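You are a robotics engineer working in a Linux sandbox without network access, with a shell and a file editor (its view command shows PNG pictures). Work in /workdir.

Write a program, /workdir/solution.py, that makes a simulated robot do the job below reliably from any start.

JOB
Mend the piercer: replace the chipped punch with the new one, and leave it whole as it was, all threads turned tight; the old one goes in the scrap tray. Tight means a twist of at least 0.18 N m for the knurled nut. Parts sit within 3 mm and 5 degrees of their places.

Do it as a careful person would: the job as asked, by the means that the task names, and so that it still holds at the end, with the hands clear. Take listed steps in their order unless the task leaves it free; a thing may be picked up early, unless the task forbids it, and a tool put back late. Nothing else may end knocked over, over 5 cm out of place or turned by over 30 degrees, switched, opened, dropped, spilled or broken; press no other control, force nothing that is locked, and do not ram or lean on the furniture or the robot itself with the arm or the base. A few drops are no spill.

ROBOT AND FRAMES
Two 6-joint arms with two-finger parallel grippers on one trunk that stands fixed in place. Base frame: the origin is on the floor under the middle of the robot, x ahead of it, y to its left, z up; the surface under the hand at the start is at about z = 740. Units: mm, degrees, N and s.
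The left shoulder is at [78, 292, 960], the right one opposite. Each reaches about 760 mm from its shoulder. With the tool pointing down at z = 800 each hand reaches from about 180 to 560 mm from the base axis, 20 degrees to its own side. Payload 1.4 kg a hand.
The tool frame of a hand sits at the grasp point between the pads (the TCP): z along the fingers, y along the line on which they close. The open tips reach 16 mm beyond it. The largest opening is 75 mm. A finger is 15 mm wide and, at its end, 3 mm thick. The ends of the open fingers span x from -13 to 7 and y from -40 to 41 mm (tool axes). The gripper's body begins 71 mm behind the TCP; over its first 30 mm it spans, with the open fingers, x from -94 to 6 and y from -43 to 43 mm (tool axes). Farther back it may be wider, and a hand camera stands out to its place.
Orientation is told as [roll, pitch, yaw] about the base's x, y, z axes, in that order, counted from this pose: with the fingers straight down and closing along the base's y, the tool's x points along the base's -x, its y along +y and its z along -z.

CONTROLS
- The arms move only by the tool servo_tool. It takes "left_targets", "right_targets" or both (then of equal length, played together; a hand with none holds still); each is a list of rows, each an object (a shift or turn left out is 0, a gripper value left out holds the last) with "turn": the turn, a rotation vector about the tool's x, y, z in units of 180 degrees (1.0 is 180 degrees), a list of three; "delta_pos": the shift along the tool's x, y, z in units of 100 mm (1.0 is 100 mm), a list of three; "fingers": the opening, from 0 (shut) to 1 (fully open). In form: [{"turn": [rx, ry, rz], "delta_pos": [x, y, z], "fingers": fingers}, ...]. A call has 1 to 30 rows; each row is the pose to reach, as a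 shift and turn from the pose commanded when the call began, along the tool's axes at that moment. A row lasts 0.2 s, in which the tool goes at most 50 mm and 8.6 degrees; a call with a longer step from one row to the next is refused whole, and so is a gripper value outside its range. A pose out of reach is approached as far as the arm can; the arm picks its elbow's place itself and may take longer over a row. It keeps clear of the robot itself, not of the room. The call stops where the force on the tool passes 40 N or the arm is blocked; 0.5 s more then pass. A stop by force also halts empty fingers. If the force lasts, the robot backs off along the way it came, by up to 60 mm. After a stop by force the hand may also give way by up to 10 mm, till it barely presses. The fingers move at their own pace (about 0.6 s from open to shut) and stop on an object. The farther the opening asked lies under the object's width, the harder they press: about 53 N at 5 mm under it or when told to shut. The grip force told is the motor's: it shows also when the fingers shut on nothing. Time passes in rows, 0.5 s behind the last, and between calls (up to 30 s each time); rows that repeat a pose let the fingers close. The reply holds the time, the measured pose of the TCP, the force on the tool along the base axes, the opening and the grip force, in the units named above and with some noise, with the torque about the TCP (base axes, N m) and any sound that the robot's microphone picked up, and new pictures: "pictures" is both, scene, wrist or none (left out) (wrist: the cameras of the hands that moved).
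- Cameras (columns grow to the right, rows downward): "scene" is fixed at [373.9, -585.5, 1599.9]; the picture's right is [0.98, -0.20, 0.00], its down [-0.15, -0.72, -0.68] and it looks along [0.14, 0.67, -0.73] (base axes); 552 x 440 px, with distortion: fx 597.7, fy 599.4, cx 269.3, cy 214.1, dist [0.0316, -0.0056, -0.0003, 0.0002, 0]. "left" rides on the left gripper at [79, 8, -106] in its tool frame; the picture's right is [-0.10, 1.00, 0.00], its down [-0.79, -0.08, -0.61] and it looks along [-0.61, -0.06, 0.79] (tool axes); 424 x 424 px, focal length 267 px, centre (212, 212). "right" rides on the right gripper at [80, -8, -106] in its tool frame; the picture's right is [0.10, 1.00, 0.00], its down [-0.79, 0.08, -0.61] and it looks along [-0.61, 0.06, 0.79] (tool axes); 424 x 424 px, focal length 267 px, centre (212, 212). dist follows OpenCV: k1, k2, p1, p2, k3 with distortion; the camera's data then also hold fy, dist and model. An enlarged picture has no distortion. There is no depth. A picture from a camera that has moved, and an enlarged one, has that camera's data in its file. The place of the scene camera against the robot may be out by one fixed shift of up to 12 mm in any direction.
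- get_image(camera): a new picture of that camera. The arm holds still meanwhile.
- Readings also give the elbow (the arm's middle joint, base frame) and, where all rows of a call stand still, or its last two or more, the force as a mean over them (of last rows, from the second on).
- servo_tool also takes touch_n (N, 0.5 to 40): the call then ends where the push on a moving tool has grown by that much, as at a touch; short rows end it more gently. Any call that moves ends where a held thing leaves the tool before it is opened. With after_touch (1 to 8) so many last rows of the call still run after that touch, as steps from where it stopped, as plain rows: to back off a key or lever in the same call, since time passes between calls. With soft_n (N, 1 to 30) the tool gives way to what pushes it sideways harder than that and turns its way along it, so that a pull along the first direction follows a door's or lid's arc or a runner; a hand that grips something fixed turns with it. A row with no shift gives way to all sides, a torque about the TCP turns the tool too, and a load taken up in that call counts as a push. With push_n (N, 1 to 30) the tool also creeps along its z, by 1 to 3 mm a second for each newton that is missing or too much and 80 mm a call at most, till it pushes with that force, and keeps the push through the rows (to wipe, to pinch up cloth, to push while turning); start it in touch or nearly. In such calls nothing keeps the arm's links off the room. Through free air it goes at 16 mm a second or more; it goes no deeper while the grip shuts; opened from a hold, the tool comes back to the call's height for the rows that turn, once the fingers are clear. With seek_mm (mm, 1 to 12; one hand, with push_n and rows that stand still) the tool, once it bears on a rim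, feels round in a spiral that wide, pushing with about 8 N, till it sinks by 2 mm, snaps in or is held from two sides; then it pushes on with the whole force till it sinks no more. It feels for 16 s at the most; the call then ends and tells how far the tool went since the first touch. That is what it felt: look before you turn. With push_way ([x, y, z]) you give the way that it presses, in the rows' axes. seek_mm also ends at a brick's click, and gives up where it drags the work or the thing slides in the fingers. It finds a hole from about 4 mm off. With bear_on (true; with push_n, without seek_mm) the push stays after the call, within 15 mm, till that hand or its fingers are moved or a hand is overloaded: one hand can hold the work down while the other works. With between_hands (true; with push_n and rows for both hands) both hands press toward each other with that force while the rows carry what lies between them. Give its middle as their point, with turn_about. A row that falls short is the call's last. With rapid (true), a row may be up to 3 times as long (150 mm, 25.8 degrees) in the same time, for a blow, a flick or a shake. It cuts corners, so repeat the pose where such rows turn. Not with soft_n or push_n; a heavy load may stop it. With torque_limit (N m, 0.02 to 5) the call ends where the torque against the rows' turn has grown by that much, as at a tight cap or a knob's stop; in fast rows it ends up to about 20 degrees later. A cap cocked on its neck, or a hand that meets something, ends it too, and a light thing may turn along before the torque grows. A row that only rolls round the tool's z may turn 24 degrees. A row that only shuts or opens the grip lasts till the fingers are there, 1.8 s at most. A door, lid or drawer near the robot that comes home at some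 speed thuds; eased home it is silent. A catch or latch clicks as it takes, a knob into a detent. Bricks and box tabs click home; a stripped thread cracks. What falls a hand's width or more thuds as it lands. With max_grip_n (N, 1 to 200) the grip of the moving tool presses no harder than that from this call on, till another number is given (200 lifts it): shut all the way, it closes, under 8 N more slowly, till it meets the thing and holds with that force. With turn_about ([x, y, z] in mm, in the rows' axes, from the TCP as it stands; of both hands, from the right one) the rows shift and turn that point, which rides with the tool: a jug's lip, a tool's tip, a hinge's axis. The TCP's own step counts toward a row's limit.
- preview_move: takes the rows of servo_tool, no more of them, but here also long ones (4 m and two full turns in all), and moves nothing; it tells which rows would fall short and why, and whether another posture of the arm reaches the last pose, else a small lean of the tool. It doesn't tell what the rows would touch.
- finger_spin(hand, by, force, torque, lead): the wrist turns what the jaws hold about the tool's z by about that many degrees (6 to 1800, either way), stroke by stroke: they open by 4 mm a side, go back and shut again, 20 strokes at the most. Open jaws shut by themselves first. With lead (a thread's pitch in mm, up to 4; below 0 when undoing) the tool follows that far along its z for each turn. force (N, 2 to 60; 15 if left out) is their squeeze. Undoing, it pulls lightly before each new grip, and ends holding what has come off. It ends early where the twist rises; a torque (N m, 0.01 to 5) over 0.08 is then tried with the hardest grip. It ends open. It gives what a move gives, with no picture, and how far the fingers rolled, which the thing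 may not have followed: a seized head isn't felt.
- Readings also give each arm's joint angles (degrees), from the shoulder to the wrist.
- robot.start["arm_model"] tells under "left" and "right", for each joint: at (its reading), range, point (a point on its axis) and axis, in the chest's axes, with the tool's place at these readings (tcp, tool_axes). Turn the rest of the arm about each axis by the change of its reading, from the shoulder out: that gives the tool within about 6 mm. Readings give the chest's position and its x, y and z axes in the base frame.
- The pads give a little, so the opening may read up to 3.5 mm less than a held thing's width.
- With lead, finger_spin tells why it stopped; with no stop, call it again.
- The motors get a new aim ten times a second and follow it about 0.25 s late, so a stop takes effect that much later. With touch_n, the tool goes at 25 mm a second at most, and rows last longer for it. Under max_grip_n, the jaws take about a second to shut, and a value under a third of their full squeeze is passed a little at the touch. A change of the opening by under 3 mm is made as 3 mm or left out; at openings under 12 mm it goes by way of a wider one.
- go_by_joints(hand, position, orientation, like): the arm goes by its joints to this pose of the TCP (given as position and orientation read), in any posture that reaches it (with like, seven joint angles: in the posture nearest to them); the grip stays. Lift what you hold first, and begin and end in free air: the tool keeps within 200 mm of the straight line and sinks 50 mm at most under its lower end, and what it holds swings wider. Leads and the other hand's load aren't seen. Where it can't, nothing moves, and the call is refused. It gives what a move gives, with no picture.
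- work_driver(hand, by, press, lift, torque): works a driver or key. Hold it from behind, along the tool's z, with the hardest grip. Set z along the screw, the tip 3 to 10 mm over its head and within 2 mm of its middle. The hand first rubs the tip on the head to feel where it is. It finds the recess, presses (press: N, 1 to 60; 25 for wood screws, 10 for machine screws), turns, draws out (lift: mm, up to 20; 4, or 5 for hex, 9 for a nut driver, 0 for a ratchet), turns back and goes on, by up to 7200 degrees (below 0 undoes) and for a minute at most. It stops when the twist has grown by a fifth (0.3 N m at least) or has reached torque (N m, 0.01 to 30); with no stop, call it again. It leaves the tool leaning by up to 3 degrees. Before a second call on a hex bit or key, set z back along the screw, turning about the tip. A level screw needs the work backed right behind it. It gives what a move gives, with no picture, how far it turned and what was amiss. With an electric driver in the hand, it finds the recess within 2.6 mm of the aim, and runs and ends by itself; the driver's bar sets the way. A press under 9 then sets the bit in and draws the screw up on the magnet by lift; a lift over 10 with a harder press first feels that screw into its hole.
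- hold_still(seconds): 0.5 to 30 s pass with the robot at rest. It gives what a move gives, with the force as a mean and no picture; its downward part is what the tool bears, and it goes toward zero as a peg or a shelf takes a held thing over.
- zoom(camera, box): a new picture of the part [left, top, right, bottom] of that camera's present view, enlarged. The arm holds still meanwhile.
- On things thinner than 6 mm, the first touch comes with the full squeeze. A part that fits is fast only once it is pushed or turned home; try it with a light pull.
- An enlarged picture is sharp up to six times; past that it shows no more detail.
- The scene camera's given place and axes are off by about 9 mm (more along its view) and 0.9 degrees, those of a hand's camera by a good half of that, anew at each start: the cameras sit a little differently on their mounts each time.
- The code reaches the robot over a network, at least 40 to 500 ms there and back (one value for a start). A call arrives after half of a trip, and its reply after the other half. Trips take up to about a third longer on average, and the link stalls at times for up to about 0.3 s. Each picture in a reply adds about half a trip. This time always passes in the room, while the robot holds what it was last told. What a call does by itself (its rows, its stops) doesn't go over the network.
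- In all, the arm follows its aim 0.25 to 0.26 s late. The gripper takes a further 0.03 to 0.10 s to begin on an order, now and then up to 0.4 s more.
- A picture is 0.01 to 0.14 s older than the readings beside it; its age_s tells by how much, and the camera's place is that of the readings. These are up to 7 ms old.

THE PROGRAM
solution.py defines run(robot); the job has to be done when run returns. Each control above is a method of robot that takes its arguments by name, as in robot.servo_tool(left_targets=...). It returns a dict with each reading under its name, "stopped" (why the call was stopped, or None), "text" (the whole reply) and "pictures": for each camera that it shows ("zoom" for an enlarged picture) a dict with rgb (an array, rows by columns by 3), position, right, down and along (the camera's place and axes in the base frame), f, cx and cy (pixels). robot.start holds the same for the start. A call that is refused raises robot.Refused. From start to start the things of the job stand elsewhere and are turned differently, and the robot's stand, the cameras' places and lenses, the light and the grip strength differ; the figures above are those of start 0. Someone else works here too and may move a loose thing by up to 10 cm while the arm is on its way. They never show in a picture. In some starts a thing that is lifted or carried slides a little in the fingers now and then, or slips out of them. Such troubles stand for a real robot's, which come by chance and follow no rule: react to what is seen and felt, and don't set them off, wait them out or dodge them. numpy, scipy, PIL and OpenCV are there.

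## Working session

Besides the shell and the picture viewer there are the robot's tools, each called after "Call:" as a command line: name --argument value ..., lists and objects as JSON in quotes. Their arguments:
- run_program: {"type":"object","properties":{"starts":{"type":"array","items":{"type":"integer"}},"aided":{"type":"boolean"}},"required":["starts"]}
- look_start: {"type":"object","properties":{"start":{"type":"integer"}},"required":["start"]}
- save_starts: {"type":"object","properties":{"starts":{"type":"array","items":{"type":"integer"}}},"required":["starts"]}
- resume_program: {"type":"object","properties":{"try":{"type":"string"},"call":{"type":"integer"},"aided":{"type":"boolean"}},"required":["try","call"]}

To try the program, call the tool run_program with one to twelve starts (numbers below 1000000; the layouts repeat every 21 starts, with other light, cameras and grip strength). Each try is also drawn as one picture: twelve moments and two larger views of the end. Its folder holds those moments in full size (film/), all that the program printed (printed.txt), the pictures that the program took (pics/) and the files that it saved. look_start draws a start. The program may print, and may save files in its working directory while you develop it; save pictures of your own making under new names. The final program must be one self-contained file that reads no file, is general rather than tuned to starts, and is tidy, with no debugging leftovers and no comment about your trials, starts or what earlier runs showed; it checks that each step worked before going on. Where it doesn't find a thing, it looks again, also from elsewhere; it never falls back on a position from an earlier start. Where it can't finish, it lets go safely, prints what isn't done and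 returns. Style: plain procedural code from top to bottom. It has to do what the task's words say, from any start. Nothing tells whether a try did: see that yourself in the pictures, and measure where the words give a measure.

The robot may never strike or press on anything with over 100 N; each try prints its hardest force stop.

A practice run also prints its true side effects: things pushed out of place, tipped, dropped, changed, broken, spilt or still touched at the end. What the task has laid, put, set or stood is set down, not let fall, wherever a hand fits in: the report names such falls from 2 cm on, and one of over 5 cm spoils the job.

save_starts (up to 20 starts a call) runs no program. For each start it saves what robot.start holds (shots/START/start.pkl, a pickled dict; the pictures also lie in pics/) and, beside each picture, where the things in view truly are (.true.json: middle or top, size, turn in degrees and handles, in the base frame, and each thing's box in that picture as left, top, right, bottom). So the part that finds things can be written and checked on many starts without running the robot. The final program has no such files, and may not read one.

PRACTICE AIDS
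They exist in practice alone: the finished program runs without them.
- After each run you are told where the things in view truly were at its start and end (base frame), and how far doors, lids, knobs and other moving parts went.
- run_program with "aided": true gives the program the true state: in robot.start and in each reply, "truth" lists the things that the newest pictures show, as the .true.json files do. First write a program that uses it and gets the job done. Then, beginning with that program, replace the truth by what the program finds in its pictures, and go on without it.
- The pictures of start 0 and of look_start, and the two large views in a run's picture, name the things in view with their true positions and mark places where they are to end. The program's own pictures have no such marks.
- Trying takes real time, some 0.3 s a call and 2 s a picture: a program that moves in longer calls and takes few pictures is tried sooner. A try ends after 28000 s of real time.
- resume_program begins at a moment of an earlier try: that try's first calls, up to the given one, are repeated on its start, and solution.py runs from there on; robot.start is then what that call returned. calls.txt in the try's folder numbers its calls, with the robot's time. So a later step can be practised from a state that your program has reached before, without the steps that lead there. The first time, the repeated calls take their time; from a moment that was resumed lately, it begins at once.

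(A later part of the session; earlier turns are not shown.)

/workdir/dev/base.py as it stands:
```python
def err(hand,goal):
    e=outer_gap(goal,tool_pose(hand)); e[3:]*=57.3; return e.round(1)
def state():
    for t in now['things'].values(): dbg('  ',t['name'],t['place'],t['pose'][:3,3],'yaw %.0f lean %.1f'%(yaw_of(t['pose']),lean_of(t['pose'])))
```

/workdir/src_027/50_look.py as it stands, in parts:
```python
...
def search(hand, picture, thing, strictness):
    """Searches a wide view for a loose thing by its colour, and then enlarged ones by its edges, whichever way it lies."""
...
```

View /workdir/mine/a.png

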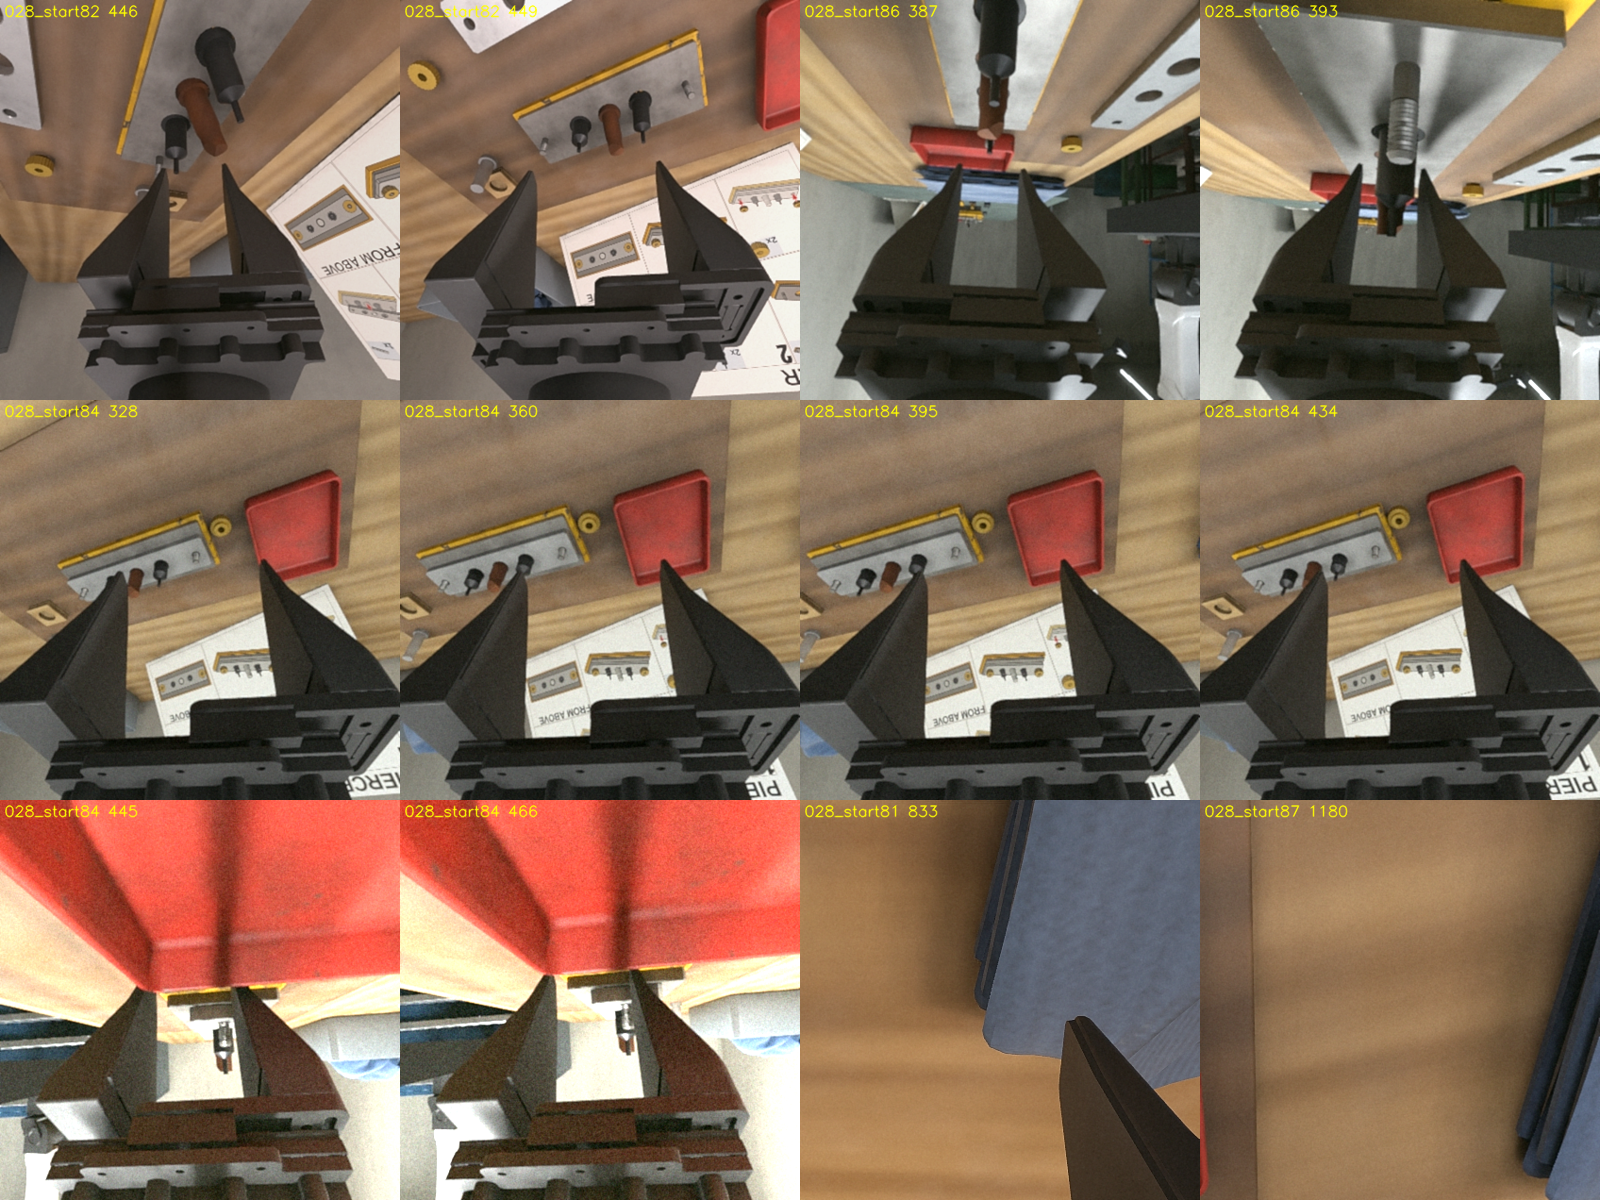

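```bash
cd /workdir
python3 - <<'E'
import re,glob,numpy as np,collections
R=collections.defaultdict(list)
for f in sorted(glob.glob('runs/02[58]_*/log.txt')):
    pend=[]
    for l in open(f):
        m=re.search(r'search (.*?) (\d\.\d+) from \[(.*?)\] at \[(.*?)\] lean (\d+)',l)
        if m: pend.append((m[1],float(m[2]),np.array(m[4].split(),float),int(m[5]),l.split()[0]))
        elif '   truth' in l:
            T=eval(l.split('truth')[1])
            for n,s,p,lean,c in pend:
                if n in('stand','tray'): continue
                d=min([np.linalg.norm(p-t[0]) for t in T] or [999])
                if T or 1: R[n.split()[-1] if 'nut' in n else n].append((s,d<16,lean,f.split('/')[1],c,p.round()))
            pend=[]
for n,L in R.items():
    print(n,'true upright',sorted(s for s,t,l,*_ in L if t and l<15)); print('   true other',sorted(s for s,t,l,*_ in L if t and l>=15))
    F=sorted([x for x in L if not x[1]],key=lambda x:-x[0]); print('   false n=%d'%len(F),[(x[0],x[2]) for x in F[:22]]); print('   false upright',[x[0] for x in F if x[2]<15][:10])
E
echo; grep -h "search new punch" runs/02[67]_*/log.txt | awk '$2 ~ /^t[0-9][0-9]?$/ || $2 ~ /^t1[0-2][0-9]$/' | awk '{if ($7>0.2) printf "%s(%s) ", $7, $NF}'; echo; grep -h "slipped" runs/02[267]_*/log.txt | awk '{print $6,$7}' | sort | uniq -c; grep -c "DROP plate" runs/02[458]_*/log.txt | awk -F: '{s+=$2} END {print s}'; grep -h "DROP plate" runs/02[58]_*/log.txt | cut -c1-80; grep -h convey runs/028_start82/all.txt | tail -3 | cut -c1-200
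```

```text
new punch true upright [0.35, 0.36, 0.36, 0.36, 0.38, 0.38, 0.39, 0.39, 0.4, 0.4, 0.4, 0.4, 0.41, 0.41, 0.42, 0.42, 0.44, 0.44, 0.44, 0.45]
   true other [0.17, 0.21, 0.23, 0.23, 0.24, 0.25, 0.3, 0.31, 0.32, 0.33, 0.35, 0.36, 0.37, 0.38, 0.38, 0.38, 0.39, 0.39, 0.39, 0.39, 0.4, 0.4]
   false n=489 [(0.44, 96), (0.4, 68), (0.38, 86), (0.37, 87), (0.37, 47), (0.37, 92), (0.37, 83), (0.37, 100), (0.36, 49), (0.36, 92), (0.35, 123), (0.34, 94), (0.34, 123), (0.34, 49), (0.34, 50), (0.33, 101), (0.33, 90), (0.33, 48), (0.33, 114), (0.33, 88), (0.33, 88), (0.33, 89)]
   false upright [0.23, 0.1, 0.09]
nut true upright [0.52, 0.54, 0.54, 0.55, 0.57, 0.57, 0.57, 0.59, 0.59, 0.59, 0.59, 0.59, 0.6, 0.6, 0.6, 0.6, 0.6, 0.6, 0.61, 0.61, 0.61, 0.62, 0.62, 0.62, 0.64, 0.64]
   true other [0.22, 0.26, 0.29, 0.29, 0.32, 0.33, 0.34, 0.35, 0.43, 0.46, 0.49, 0.49, 0.49, 0.5, 0.5, 0.51, 0.51, 0.51, 0.52, 0.52, 0.52, 0.53, 0.53, 0.53, 0.53, 0.53, 0.53, 0.54, 0.54, 0.55, 0.55, 0.56, 0.56, 0.56, 0.57, 0.57, 0.58, 0.58, 0.61, 0.67]
   false n=82 [(0.38, 122), (0.37, 123), (0.37, 130), (0.34, 122), (0.33, 118), (0.33, 126), (0.32, 121), (0.32, 50), (0.29, 49), (0.27, 121), (0.27, 119), (0.26, 49), (0.25, 54), (0.25, 61), (0.25, 44), (0.25, 57), (0.24, 126), (0.24, 13), (0.24, 89), (0.24, 13), (0.23, 61), (0.22, 61)]
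   false upright [0.24, 0.24, 0.11, 0.05, 0.02]
chipped punch true upright [0.44, 0.45, 0.46, 0.47, 0.48, 0.48, 0.48, 0.51, 0.52]
   true other [0.25, 0.28, 0.28, 0.33, 0.34, 0.34, 0.35, 0.38, 0.39, 0.41, 0.43, 0.46, 0.46, 0.48, 0.48, 0.57]
   false n=43 [(0.42, 98), (0.34, 97), (0.3, 87), (0.29, 74), (0.28, 97), (0.24, 44), (0.21, 86), (0.2, 91), (0.14, 92), (0.12, 145), (0.12, 123), (0.12, 59), (0.11, 86), (0.11, 131), (0.1, 93), (0.09, 86), (0.08, 133), (0.08, 129), (0.07, 131), (0.07, 90), (0.07, 127), (0.06, 72)]
   false upright []
plate true upright [0.17, 0.19, 0.21, 0.21, 0.23, 0.25, 0.26, 0.26, 0.27, 0.3, 0.32, 0.32, 0.44, 0.45, 0.46, 0.5, 0.5, 0.59, 0.61, 0.63, 0.63, 0.64, 0.65, 0.66, 0.67, 0.68, 0.71, 0.72, 0.73, 0.74, 0.74, 0.75, 0.75, 0.77, 0.78]
   true other [0.43, 0.48, 0.48, 0.49, 0.49, 0.49, 0.5, 0.5, 0.5, 0.5, 0.5, 0.5, 0.5, 0.5, 0.5, 0.5, 0.5, 0.5, 0.5, 0.5, 0.5, 0.5, 0.5, 0.51, 0.51, 0.51, 0.51, 0.51, 0.51, 0.51, 0.51, 0.51, 0.51, 0.51, 0.51, 0.51, 0.51, 0.51, 0.51, 0.51, 0.51, 0.51, 0.51, 0.52, 0.52, 0.52, 0.52, 0.52, 0.52, 0.52, 0.52, 0.53, 0.53, 0.56, 0.59, 0.6]
   false n=134 [(0.32, 69), (0.31, 68), (0.3, 64), (0.3, 60), (0.29, 68), (0.26, 18), (0.26, 60), (0.25, 3), (0.25, 18), (0.23, 22), (0.23, 41), (0.23, 22), (0.23, 24), (0.22, 28), (0.22, 61), (0.22, 23), (0.22, 23), (0.22, 17), (0.22, 19), (0.22, 18), (0.22, 19), (0.22, 20)]
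   false upright [0.25, 0.21, 0.19, 0.18, 0.16, 0.16, 0.14, 0.11, 0.11, 0.11]

0.44(1) 0.38(1) 0.39(0) 0.34(0) 0.21(60) 0.4(1) 0.28(54) 0.39(0) 0.26(50) 0.29(51) 0.34(1) 0.26(51) 0.43(0) 0.37(0) 0.28(45) 0.26(111) 0.44(0) 0.33(50) 0.38(1) 0.27(1) 0.4(0) 0.29(48) 0.38(1) 0.45(0) 0.4(1) 0.29(1) 0.37(1) 0.41(1) 0.44(1) 0.29(51) 0.32(1) 0.28(48) 0.3(86) 0.4(0) 0.26(48) 0.26(51) 0.42(1) 0.36(50) 0.42(0) 0.25(1) 
      2 left nut
      1 new punch
      1 plate has
      1 right nut
24
[316 t724 w945] DROP plate [-90.68 -16.58  38.61]
[329 t720 w939] DROP plate [-91.91  -6.68  31.84]
[757 t1739 w2081] DROP plate [  5.13  -3.96 105.16]
[316 t782 w963] DROP plate [-88.31  14.48  38.6 ]
[476 t1131 w1296] DROP plate [-15.9  -10.56 107.99]
[418 t891 w1100] DROP plate [  5.7  -10.25 109.31]
[398 t781 w1047] DROP plate [-57.04  -5.37  77.9 ]
[593 t1158 w1502] DROP plate [ -9.29  -5.64 104.95]
[510 t1114 w1676] DROP plate [-123.02   -6.48    4.5 ]
[829 t1772 w2610] DROP plate [-41.02  -6.84 100.44]
[414 t799 w1131] DROP plate [-17.91  -4.34 106.47]
[355 t812 w1089] DROP plate [  9.57   5.06 104.59]
[352 t833 w1063] DROP plate [-43.01  -9.44  94.25]
[687 t1418 w1929] DROP plate [  9.88  -6.   106.84]
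[451 t1020 w1342] DROP plate [ -9.24  -6.84 113.46]
[362 t755 w1037] DROP plate [-62.09  -1.48  73.53]
[384] convey [(-123, 158, 16)]
[410] convey [(-1, 8, 83), (-29, 8, 83), (-58, 8, 71), (-86, 8, 35), (-115, 8, 16)]
[430] convey [(-88, 9, 15), (-115, 5, 16)]
```

```bash
cd /workdir; ls; wc -l src/*; cat dev/mk.sh
```

```text
__pycache__
dev
mine
pics
runs
shots
solution.py
src
src_022
src_026
src_027
start0
  116 src/10_head.py
   85 src/20_shapes.py
  188 src/30_sight.py
  231 src/40_arm.py
  241 src/50_look.py
  197 src/60_reach.py
  239 src/70_handle.py
  123 src/80_nuts.py
  158 src/90_run.py
 1578 total
#!/bin/bash
# mk.sh [experiment]: builds solution.py
cd /workdir; if [ -z "$1" ]; then cat src/*.py > solution.py; else cat src/*.py dev/harness.py dev/base.py dev/$1.py > solution.py; fi; python3 -m py_compile solution.py
```

```bash
cd /workdir; cat src/10_head* src/20_shapes* src/30_sight*
```

```text
"""Mends the piercer: nuts off, plate off, punch changed, plate on, nuts on and tight.

Lengths are in mm. Poses are 4 x 4 matrices. Unless a name says otherwise they are in the bench frame: its origin
lies on the board under the middle of the punch holder, y runs along the holder and z points up.
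"""
import itertools

import cv2
import numpy as np
from scipy.spatial import ConvexHull, cKDTree
from scipy.spatial.transform import Rotation

HANDS = ('left', 'right')
FINGERS_DOWN = np.diag([-1.0, 1.0, -1.0])
UP = np.array([0.0, 0.0, 1.0])

WOOD, PAINT, STEEL, BRASS = (122, 88, 62), (195, 142, 22), (142, 139, 128), (160, 120, 38)
BLACK, RUST, RED, PINE = (42, 41, 40), (135, 66, 40), (170, 50, 38), (200, 150, 95)
SHADE = np.array([0.68, 0.62, 0.56])

FAINT_EDGE = 0.025          # the relative change of colour at which an edge counts half
ODD = 0.15                  # the same for a pixel that differs from the surface expected there
SEEN, FOUND = 0.33, 0.46    # the share of its edges that shows a thing where it is expected, and where it might be
FAR = 5000.0                # the depth of what lies behind everything known
REACH = 660.0               # how far ahead of the robot a hand can take a thing
SPARE = 16.0                # how much wider than a thing the fingers open
MARGIN = 16.0               # how far a carried thing keeps from all else
LANE = -72.0                # the x at which things pass in front of the holder

now = {}


class Missed(Exception):
    """A thing is not where it was expected, or has slipped from the fingers."""


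class Stuck(Exception):
    """The job cannot be finished."""


# ---------------------------------------------------------------- poses

def turn(vector):
    return cv2.Rodrigues(np.array(vector, float))[0]


def turn_vector(axes):
    return Rotation.from_matrix(axes).as_rotvec()


def frame(position=(0, 0, 0), axes=None):
    pose = np.eye(4)
    pose[:3, 3] = position
    if axes is not None:
        pose[:3, :3] = axes
    return pose


def upright(x, y, z=0.0, yaw=0.0):
    return frame((x, y, z), turn(UP * np.radians(yaw)))


def tipped(yaw, lean):
    """Axes whose z leans toward a yaw, while y stays level."""
    return turn(UP * np.radians(yaw)) @ turn((0, np.radians(lean), 0))


def inverse(pose):
    return frame(-pose[:3, :3].T @ pose[:3, 3], pose[:3, :3].T)


def carry(pose, points):
    return np.asarray(points, float) @ pose[:3, :3].T + pose[:3, 3]


def nudge(pose, step):
    """Shifts and turns a pose along its own axes."""
    return pose @ frame(step[:3], turn(step[3:]))


def gap(pose, other):
    """The step that nudges pose to other."""
    between = inverse(pose) @ other
    return np.r_[between[:3, 3], turn_vector(between[:3, :3])]


def outer_gap(pose, other):
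    """The shift and turn from pose to other, along the axes that both are told in."""
    return np.r_[other[:3, 3] - pose[:3, 3], turn_vector(other[:3, :3] @ pose[:3, :3].T)]


def raised(pose, height):
    return frame(UP * height) @ pose


def unit(vectors):
    return vectors / np.maximum(np.linalg.norm(vectors, axis=-1, keepdims=True), 1e-9)


def yaw_of(pose):
    return np.degrees(np.arctan2(-pose[0, 1], pose[1, 1]))


def lean_of(pose):
    return np.degrees(np.arccos(np.clip(pose[2, 2], -1, 1)))


def spread(*sizes):
    """A covariance from three sizes in mm and three in degrees."""
    return np.diag(np.r_[sizes[:3], np.radians(sizes[3:])] ** 2)


def firm(*sizes):
    return np.linalg.inv(spread(*sizes))


# ---------------------------------------------------------------- shapes of the parts and of the hand

def line(start, end, step):
    """Points along a straight edge, each with the edge's direction."""
    start, end = np.array(start, float), np.array(end, float)
    count = max(1, int(np.linalg.norm(end - start) / step + 0.37))
    share = (np.arange(count)[:, None] + 0.5) / count
    return np.c_[start + share * (end - start), np.tile(unit(end - start), (count, 1))]


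def ring(y, z, radius, step):
    count = max(10, int(2 * np.pi * radius / step + 0.37))
    angle = np.arange(count) * 2 * np.pi / count
    cos, sin = np.cos(angle), np.sin(angle)
    return np.c_[radius * cos, y + radius * sin, z + 0 * cos, -sin, cos, 0 * cos]


def hull(corners, colour, edges=(), holes=()):
    planes = np.unique(np.round(ConvexHull(corners).equations, 7), axis=0)
    return dict(planes=planes, colour=colour, holes=holes, edges=np.vstack([np.zeros((0, 6)), *edges]))


def slab(width, length, bottom, top, colour, corner=0.5, holes=(), at=(0, 0)):
    """A plate with cut corners and with round holes, given as (y, radius), on its middle line."""
    x, y = width / 2, length / 2
    rim = [(x, corner - y), (x, y - corner), (x - corner, y), (corner - x, y)]
    rim = [np.add(at, np.multiply(side, spot)) for side in (1, -1) for spot in rim]
    edges = [line((*a, z), (*b, z), 4.0 if np.hypot(*(a - b)) > 85 else 2.0)
             for a, b in zip(rim, rim[1:] + rim[:1]) for z in (bottom, top) if np.hypot(*(a - b)) > 3]
    return hull([(*spot, z) for spot in rim for z in (bottom, top)], colour, edges, holes)


def lathe(profile, colour, rims, y=0.0, step=2.0):
    """A turned shape from (radius, z) pairs; rims picks the pairs that show as edges."""
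    edges = [ring(y, profile[k][1], profile[k][0], step) for k in rims]
    return dict(profile=profile, colour=colour, y=y, step=step, edges=np.vstack([np.zeros((0, 6)), *edges]))


def tray_wall(yaw, out, half_length):
    bars = [carry(upright(0, 0, 0, yaw), [(out - inward, side * (half_length - inward), z) for side in (-1, 1)])
            for inward, z in ((0, 24), (2.9, 24), (1.7, 0), (4.6, 4))]
    return hull(np.vstack(bars), RED, [line(0.93 * a + 0.07 * b, 0.07 * a + 0.93 * b, 4.1) for a, b in bars])


def finger_tips(opening):
    solids = []
    for side in (-1, 1):
        corners = np.array([(6, 0, 16), (-6.7, 0, 16), (-41.4, 1.35, -25), (6, 1.35, -25),
                            (6, 2.7, 16), (-6.7, 2.7, 16), (-41.4, 3.5, -25), (6, 10, -25)])
        corners[:, 1] = side * (corners[:, 1] + opening / 2)
        edges = [line(corners[0], corners[1], 1.0), line(corners[1], corners[2], 2.0), line(corners[0], corners[4], 0.45),
                 line(corners[4], (corners[4] + corners[7]) / 2, 1.0)]
        solids.append(hull(corners, BLACK, edges))
    return solids


def gripper(opening):
    """The gripper, a little oversize, for what it hides or may touch."""
    tip = [(6.5, -0.3, 17), (-7.5, -0.3, 17), (6.5, 3.5, 17), (-7.5, 3.5, 17), (6.5, 10, -15), (6.5, -0.3, -71), (-84, -0.3, -71)]
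    root = [(6.5, 0, -3), (6.5, 7, -3), (-23, 0, -3), (6.5, 0, -71), (6.5, 48, -71), (-84, 0, -71), (-84, 48, -71)]
    solids = [hull([(x, side * (y + opening / 2), z) for x, y, z in part], BLACK) for side in (-1, 1) for part in (tip, root)]
    return solids + [hull([(x, y, z) for x in (-94, 9) for y in (-60, 60) for z in (-62, -100)], BLACK)]


HAND_CAMERA = slab(110, 50, -135, -98, BLACK, at=(55, 0))
HAND_CORNERS = [(-94, -45, -71), (-94, 45, -71), (105, -25, -100), (105, 25, -100)]

STUDS, POCKETS = (-84.0, 84.0), (-36.0, 0.0, 36.0)
POCKET_FLOOR, BLOCK_TOP, PLATE_TOP, THREAD_TOP, STUD_TOP, PUNCH_TOP, TRAY_TOP = 12.0, 20.0, 30.0, 37.5, 47.0, 68.0, 24.0

BENCH = [slab(300, 560, -12, 0, WOOD, at=(-20, 0)), hull([(x, y, z) for x in (-900, 900) for y in (-900, 900) for z in (-40, -12)], PINE)]
HOLDER = ([slab(80.1, 210.2, 0, 11.1, PAINT), slab(71, 199.2, 11.1, BLOCK_TOP, STEEL, 2, [(y, 12.8) for y in POCKETS])]
          + [lathe([(12.8, 12), (12.8, BLOCK_TOP)], STEEL, [1], y) for y in POCKETS]
          + [lathe([(3.95, BLOCK_TOP), (3.95, 45), (2.5, STUD_TOP), (0, STUD_TOP)], STEEL, [0], y) for y in STUDS]
          + [lathe([(12, 12), (12, 19.5), (8.8, 19.5), (8.8, 49.6), (2, 55.2), (2, 67.8), (0, 67.8)], BLACK, [1, 3, 5], y) for y in (-36, 36)])
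PLATE_HOLES = [(y, 9.7) for y in POCKETS] + [(y, 4.9) for y in STUDS]
PLATE = [slab(43.6, 196.2, 0, 10, STEEL, 3, PLATE_HOLES)] + [lathe([(radius, 0), (radius, 10)], STEEL, [1], y) for y, radius in PLATE_HOLES]
NUT = [lathe([(4.45, 0), (8.35, 0), (8.35, 4.8), (12.67, 4.8), (12.67, 15), (4.3, 15), (4.45, 0)], BRASS, range(6), step=1.2)]
NEW_PUNCH = [lathe([(0, 0), (12, 0), (12, 7.4), (8.85, 7.4), (8.85, 42), (7.9, 48), (7.8, 56), (0, 56)], STEEL, [1, 2, 6], step=1.5)]
OLD_PUNCH = [lathe([(0, 0), (12, 0), (12, 7.5), (8.75, 7.5), (8.75, 42), (7.8, 51), (0, 51)], RUST, [1, 2], step=1.5)]
TRAY = ([hull([(x, y, z) for x in (-46, 46) for y in (-61, 61) for z in (0, 4)], RED)]
        + [tray_wall(yaw, *size) for yaw, size in ((0, (50.3, 65.3)), (90, (65.3, 50.3)), (180, (50.3, 65.3)), (270, (65.3, 50.3)))])
STAND = [slab(44, 44, 0, 12, PINE, holes=[(0, 13)]), slab(40, 40, 0, 4, PINE), lathe([(13, 4), (13, 12)], PINE, [1])]


# ---------------------------------------------------------------- fitting shapes to the edges in a picture

def outline(solids, eye):
    """All edge points of the solids, with the sides of the turned ones as the eye sees them."""
    found = [solid['edges'] for solid in solids]
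    for solid in solids:
        profile = solid.get('profile', [])
        for (r0, z0), (r1, z1) in zip(profile, profile[1:]):
            if z1 - z0 < 2.5:
                continue
            x, y = eye[0], eye[1] - solid['y']
            grazing = (r0 + (r1 - r0) / (z1 - z0) * (eye[2] - z0)) / np.hypot(x, y)
            if abs(grazing) < 1:
                for angle in np.arctan2(y, x) + np.array([-1, 1]) * np.arccos(grazing):
                    cos, sin = np.cos(angle), np.sin(angle)
                    found.append(line((r0 * cos, solid['y'] + r0 * sin, z0), (r1 * cos, solid['y'] + r1 * sin, z1), solid['step']))
    return np.vstack(found)


def surface_hits(solid, eye, rays, up):
    """For each surface of a solid: how far each ray goes to it, and how much it faces up there."""
    if 'planes' in solid:
        normals, offsets = solid['planes'][:, :3], solid['planes'][:, 3]
        slope = rays @ normals.T
        far = -(normals @ eye + offsets) / np.where(np.abs(slope) < 1e-9, 1e-9, slope)
        entry = np.where(slope <= -1e-9, far, -np.inf)
        depth = entry.max(1)
        hit = (depth > 0) & (depth < np.where(slope > -1e-9, far, np.inf).min(1))
        spot = eye + np.where(hit, depth, 0)[:, None] * rays
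        for y, radius in solid['holes']:
            hit &= np.hypot(spot[:, 0], spot[:, 1] - y) > radius
        return [(np.where(hit, depth, np.inf), (normals @ up)[entry.argmax(1)])]
    eye, hits = eye - (0, solid['y'], 0), []
    for (r0, z0), (r1, z1) in zip(solid['profile'], solid['profile'][1:]):
        if z0 == z1:
            depth = (z0 - eye[2]) / (rays[:, 2] + 1e-12)
            radius = np.hypot(*(eye[:2] + depth[:, None] * rays[:, :2]).T)
            hits.append((np.where((depth > 0) & ((radius - r0) * (radius - r1) <= 0), depth, np.inf), -np.sign(rays[:, 2]) * up[2]))
            continue
        taper = (r1 - r0) / (z1 - z0)
        base, grow = r0 + taper * (eye[2] - z0), taper * rays[:, 2]
        a = (rays[:, :2] ** 2).sum(1) - grow ** 2 + 1e-12
        b = rays[:, :2] @ eye[:2] - base * grow
        square = b * b - a * (eye[:2] @ eye[:2] - base * base)
        for sign in (-1, 1):
            depth = (sign * np.sqrt(np.abs(square)) - b) / a
            z = eye[2] + depth * rays[:, 2]
            hit = (square > 0) & (depth > 0) & ((z - z0) * (z - z1) <= 0)
            outward = (eye[:2] @ up[:2] + depth * (rays[:, :2] @ up[:2])) * 2 / (r0 + r1)
            hits.append((np.where(hit, depth, np.inf), sign * (taper * up[2] - outward) / np.hypot(1, taper)))
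    return hits


def cast(picture, things, pixels):
    """What a picture should show at these pixels, among things given as (solids, pose in the camera): points and colours."""
    rays = np.c_[(pixels - (picture['cx'] - 0.5, picture['cy'] - 0.5)) / picture['f'], np.ones(len(pixels))]
    up = np.array([picture[axis][2] for axis in ('right', 'down', 'along')])
    nearest, colour = np.full(len(rays), FAR), np.tile(np.array(WOOD, float), (len(rays), 1))
    for solids, pose in things:
        eye, local = inverse(pose)[:3, 3], rays @ pose[:3, :3]
        for solid in solids:
            for depth, facing in surface_hits(solid, eye, local, up @ pose[:3, :3]):
                nearer = depth < nearest
                if nearer.any():
                    nearest[nearer] = depth[nearer]
                    colour[nearer] = (SHADE + (1 - SHADE) * np.clip(facing[nearer, None], 0, 1)) * solid['colour']
    return rays * nearest[:, None], colour


def project(picture, points):
    return points[..., :2] / np.maximum(points[..., 2:], 1.0) * picture['f'] + (picture['cx'] - 0.5, picture['cy'] - 0.5)


def in_picture(picture, points, border=4):
    pixels, size = project(picture, points), np.array(picture['rgb'].shape[1::-1])
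    return (points[..., 2] > 30) & (pixels > border).all(-1) & (pixels < size - 1 - border).all(-1)


def sample(image, pixels):
    flat = pixels.reshape(len(pixels), -1, 2).astype(np.float32)
    return cv2.remap(image, flat, None, cv2.INTER_LINEAR, borderMode=cv2.BORDER_REPLICATE).reshape(*pixels.shape[:-1], -1)


def smooth(picture, blur):
    return cv2.GaussianBlur(picture['rgb'].astype(np.float32), (0, 0), blur)


def relative(change, colour):
    """A change of colour as a share of that colour; brightness counts for less than hue, as it depends on the light."""
    change = change / (colour + 15)
    return change - 0.6 * change.mean(-1, keepdims=True)


def visible_edges(picture, things, others):
    """The edge points of things that should show: their places in the camera, normals and changes of colour."""
    points, ahead = [], []
    for solids, pose in things:
        samples = outline(solids, inverse(pose)[:3, 3])
        points.append(carry(pose, samples[:, :3]))
        ahead.append(carry(pose, samples[:, :3] + 0.1 * samples[:, 3:]))
    points, ahead = np.vstack(points), np.vstack(ahead)
    inside = in_picture(picture, points)
    points, pixels = points[inside], project(picture, points[inside])
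    along = unit(project(picture, ahead[inside]) - pixels)
    normal = np.c_[-along[:, 1], along[:, 0]]
    side = np.clip(0.4 * picture['f'] / points[:, 2:], 0.6, 3) * normal
    hits, colour = cast(picture, things + others, np.vstack([pixels - side, pixels, pixels + side]))
    depth, colour = np.split(hits[:, 2], 3), np.split(colour, 3)
    contrast = relative(colour[2] - colour[0], (colour[2] + colour[0]) / 2)
    shows = (depth[1] > points[:, 2] - 1.0) & (np.linalg.norm(contrast, axis=1) > 0.04)
    return points[shows], normal[shows], unit(contrast[shows])


def response(change, contrast):
    """How strong a change of colour is, counted only as far as it is the expected one."""
    agree = np.maximum((change * contrast).sum(-1), 0)
    return agree * (agree / (np.linalg.norm(change, axis=-1) + 1e-6)) ** 2


def nearby_edges(image, pixels, normal, contrast, reach):
    """The three best edges along each normal: their offsets in pixels and their weights."""
    offsets = np.arange(-reach - 1, reach + 1.01, 0.5)
    across = pixels[:, None] + offsets[:, None] * normal[:, None]
    along = np.c_[normal[:, 1], -normal[:, 0]][:, None]
    profile = np.mean([sample(image, across + step * along) for step in (-1.2, 0, 1.2)], 0)
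    change = relative(profile[:, 2:] - profile[:, :-2], profile.mean(1, keepdims=True))
    strength = response(change, contrast[:, None])
    before, middle, after = strength[:, :-2], strength[:, 1:-1], strength[:, 2:]
    peak = np.where((middle > before) & (middle >= after), middle, 0)
    place = offsets[2:-2] + np.where(peak > 0, 0.25 * (before - after) / np.minimum(before + after - 2 * middle, -1e-6), 0)
    best = np.argsort(-peak, axis=1)[:, :3]
    peak = np.take_along_axis(peak, best, 1)
    return np.take_along_axis(place, best, 1), peak ** 2 / (peak ** 2 + FAINT_EDGE ** 2)


def placed(group, pose):
    return [(solids, pose @ within) for solids, within in group]


def likely_shifts(picture, group, pose, others, reach):
    """The pose, moved across the picture by up to reach mm to where its edges match best, each time with its score."""
    points, normal, contrast = visible_edges(picture, placed(group, pose), others)
    if len(points) < 10:
        return [(0.0, pose)]
    scale = picture['f'] / points[:, 2].mean()
    stride = max(1.5, reach * scale / 14)
    steps = np.arange(-reach * scale, reach * scale + 0.1, stride)
    grid = project(picture, points)[:, None, None] + np.stack(np.meshgrid(steps, steps), -1)
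    image, side = smooth(picture, stride), stride * normal[:, None, None]
    before, after = sample(image, grid - side), sample(image, grid + side)
    strength = response(relative(after - before, (after + before) / 2), contrast[:, None, None])
    score = (strength / (strength + 2 * FAINT_EDGE)).mean(0).astype(np.float32)
    peaks = zip(*np.nonzero(score >= cv2.dilate(score, np.ones((3, 3)))))
    return [(score[row, column], frame((steps[column] / scale, steps[row] / scale, 0)) @ pose) for row, column in peaks]


def snap(picture, group, pose, others, prior, firmness, widths):
    """Draws a pose onto the picture's edges, within ever narrower widths in pixels."""
    image = smooth(picture, 0.7)
    for width in widths:
        points, normal, contrast = visible_edges(picture, placed(group, pose), others)
        if len(points) < 12:
            return dict(pose=pose, score=0.0, count=0, information=np.zeros((6, 6)))
        offset, strength = nearby_edges(image, project(picture, points), normal, contrast, 2.5 * width + 1)
        by_shift = np.c_[normal, -(normal * points[:, :2]).sum(1) / points[:, 2]] * (picture['f'] / points[:, 2:]) @ pose[:3, :3]
        slope = np.c_[by_shift, np.cross(carry(inverse(pose), points), by_shift)]
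        step = np.zeros(6)
        for _ in range(4):
            match = strength * np.exp(-0.5 * ((offset - (slope @ step)[:, None]) / width) ** 2)
            weight = match / (match.sum(1, keepdims=True) + 0.15) / (2 * width) ** 2
            information = slope.T @ (slope * weight.sum(1)[:, None])
            step = np.linalg.solve(information + firmness, slope.T @ (weight * offset).sum(1) - firmness @ gap(prior, pose))
        pose = nudge(pose, step)
    return dict(pose=pose, score=match.max(1).mean(), count=len(points), information=information)


def fit(picture, group, guesses, others, firmness, reach=0.0, tries=2):
    """Fits a rigid group, given as (solids, pose within the group), near one of some guesses of its pose in the camera.

    The score tells what share of its edges was found.
    """
    starts = [(score, start, guess) for guess in guesses
              for score, start in (likely_shifts(picture, group, guess, others, reach) if reach else [(0, guess)])]
    fits = [(snap(picture, group, start, others, guess, firmness, (6, 4, 2.5, 1.5, 1.0)), guess)
            for _, start, guess in sorted(starts, key=lambda start: -start[0])[:tries]]
    best, guess = max(fits, key=lambda tried: (tried[0]['score'] - 0.35) * (tried[0]['count'] + 1))
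    return snap(picture, group, best['pose'], others, guess, firmness, (1.0, 1.0))
```

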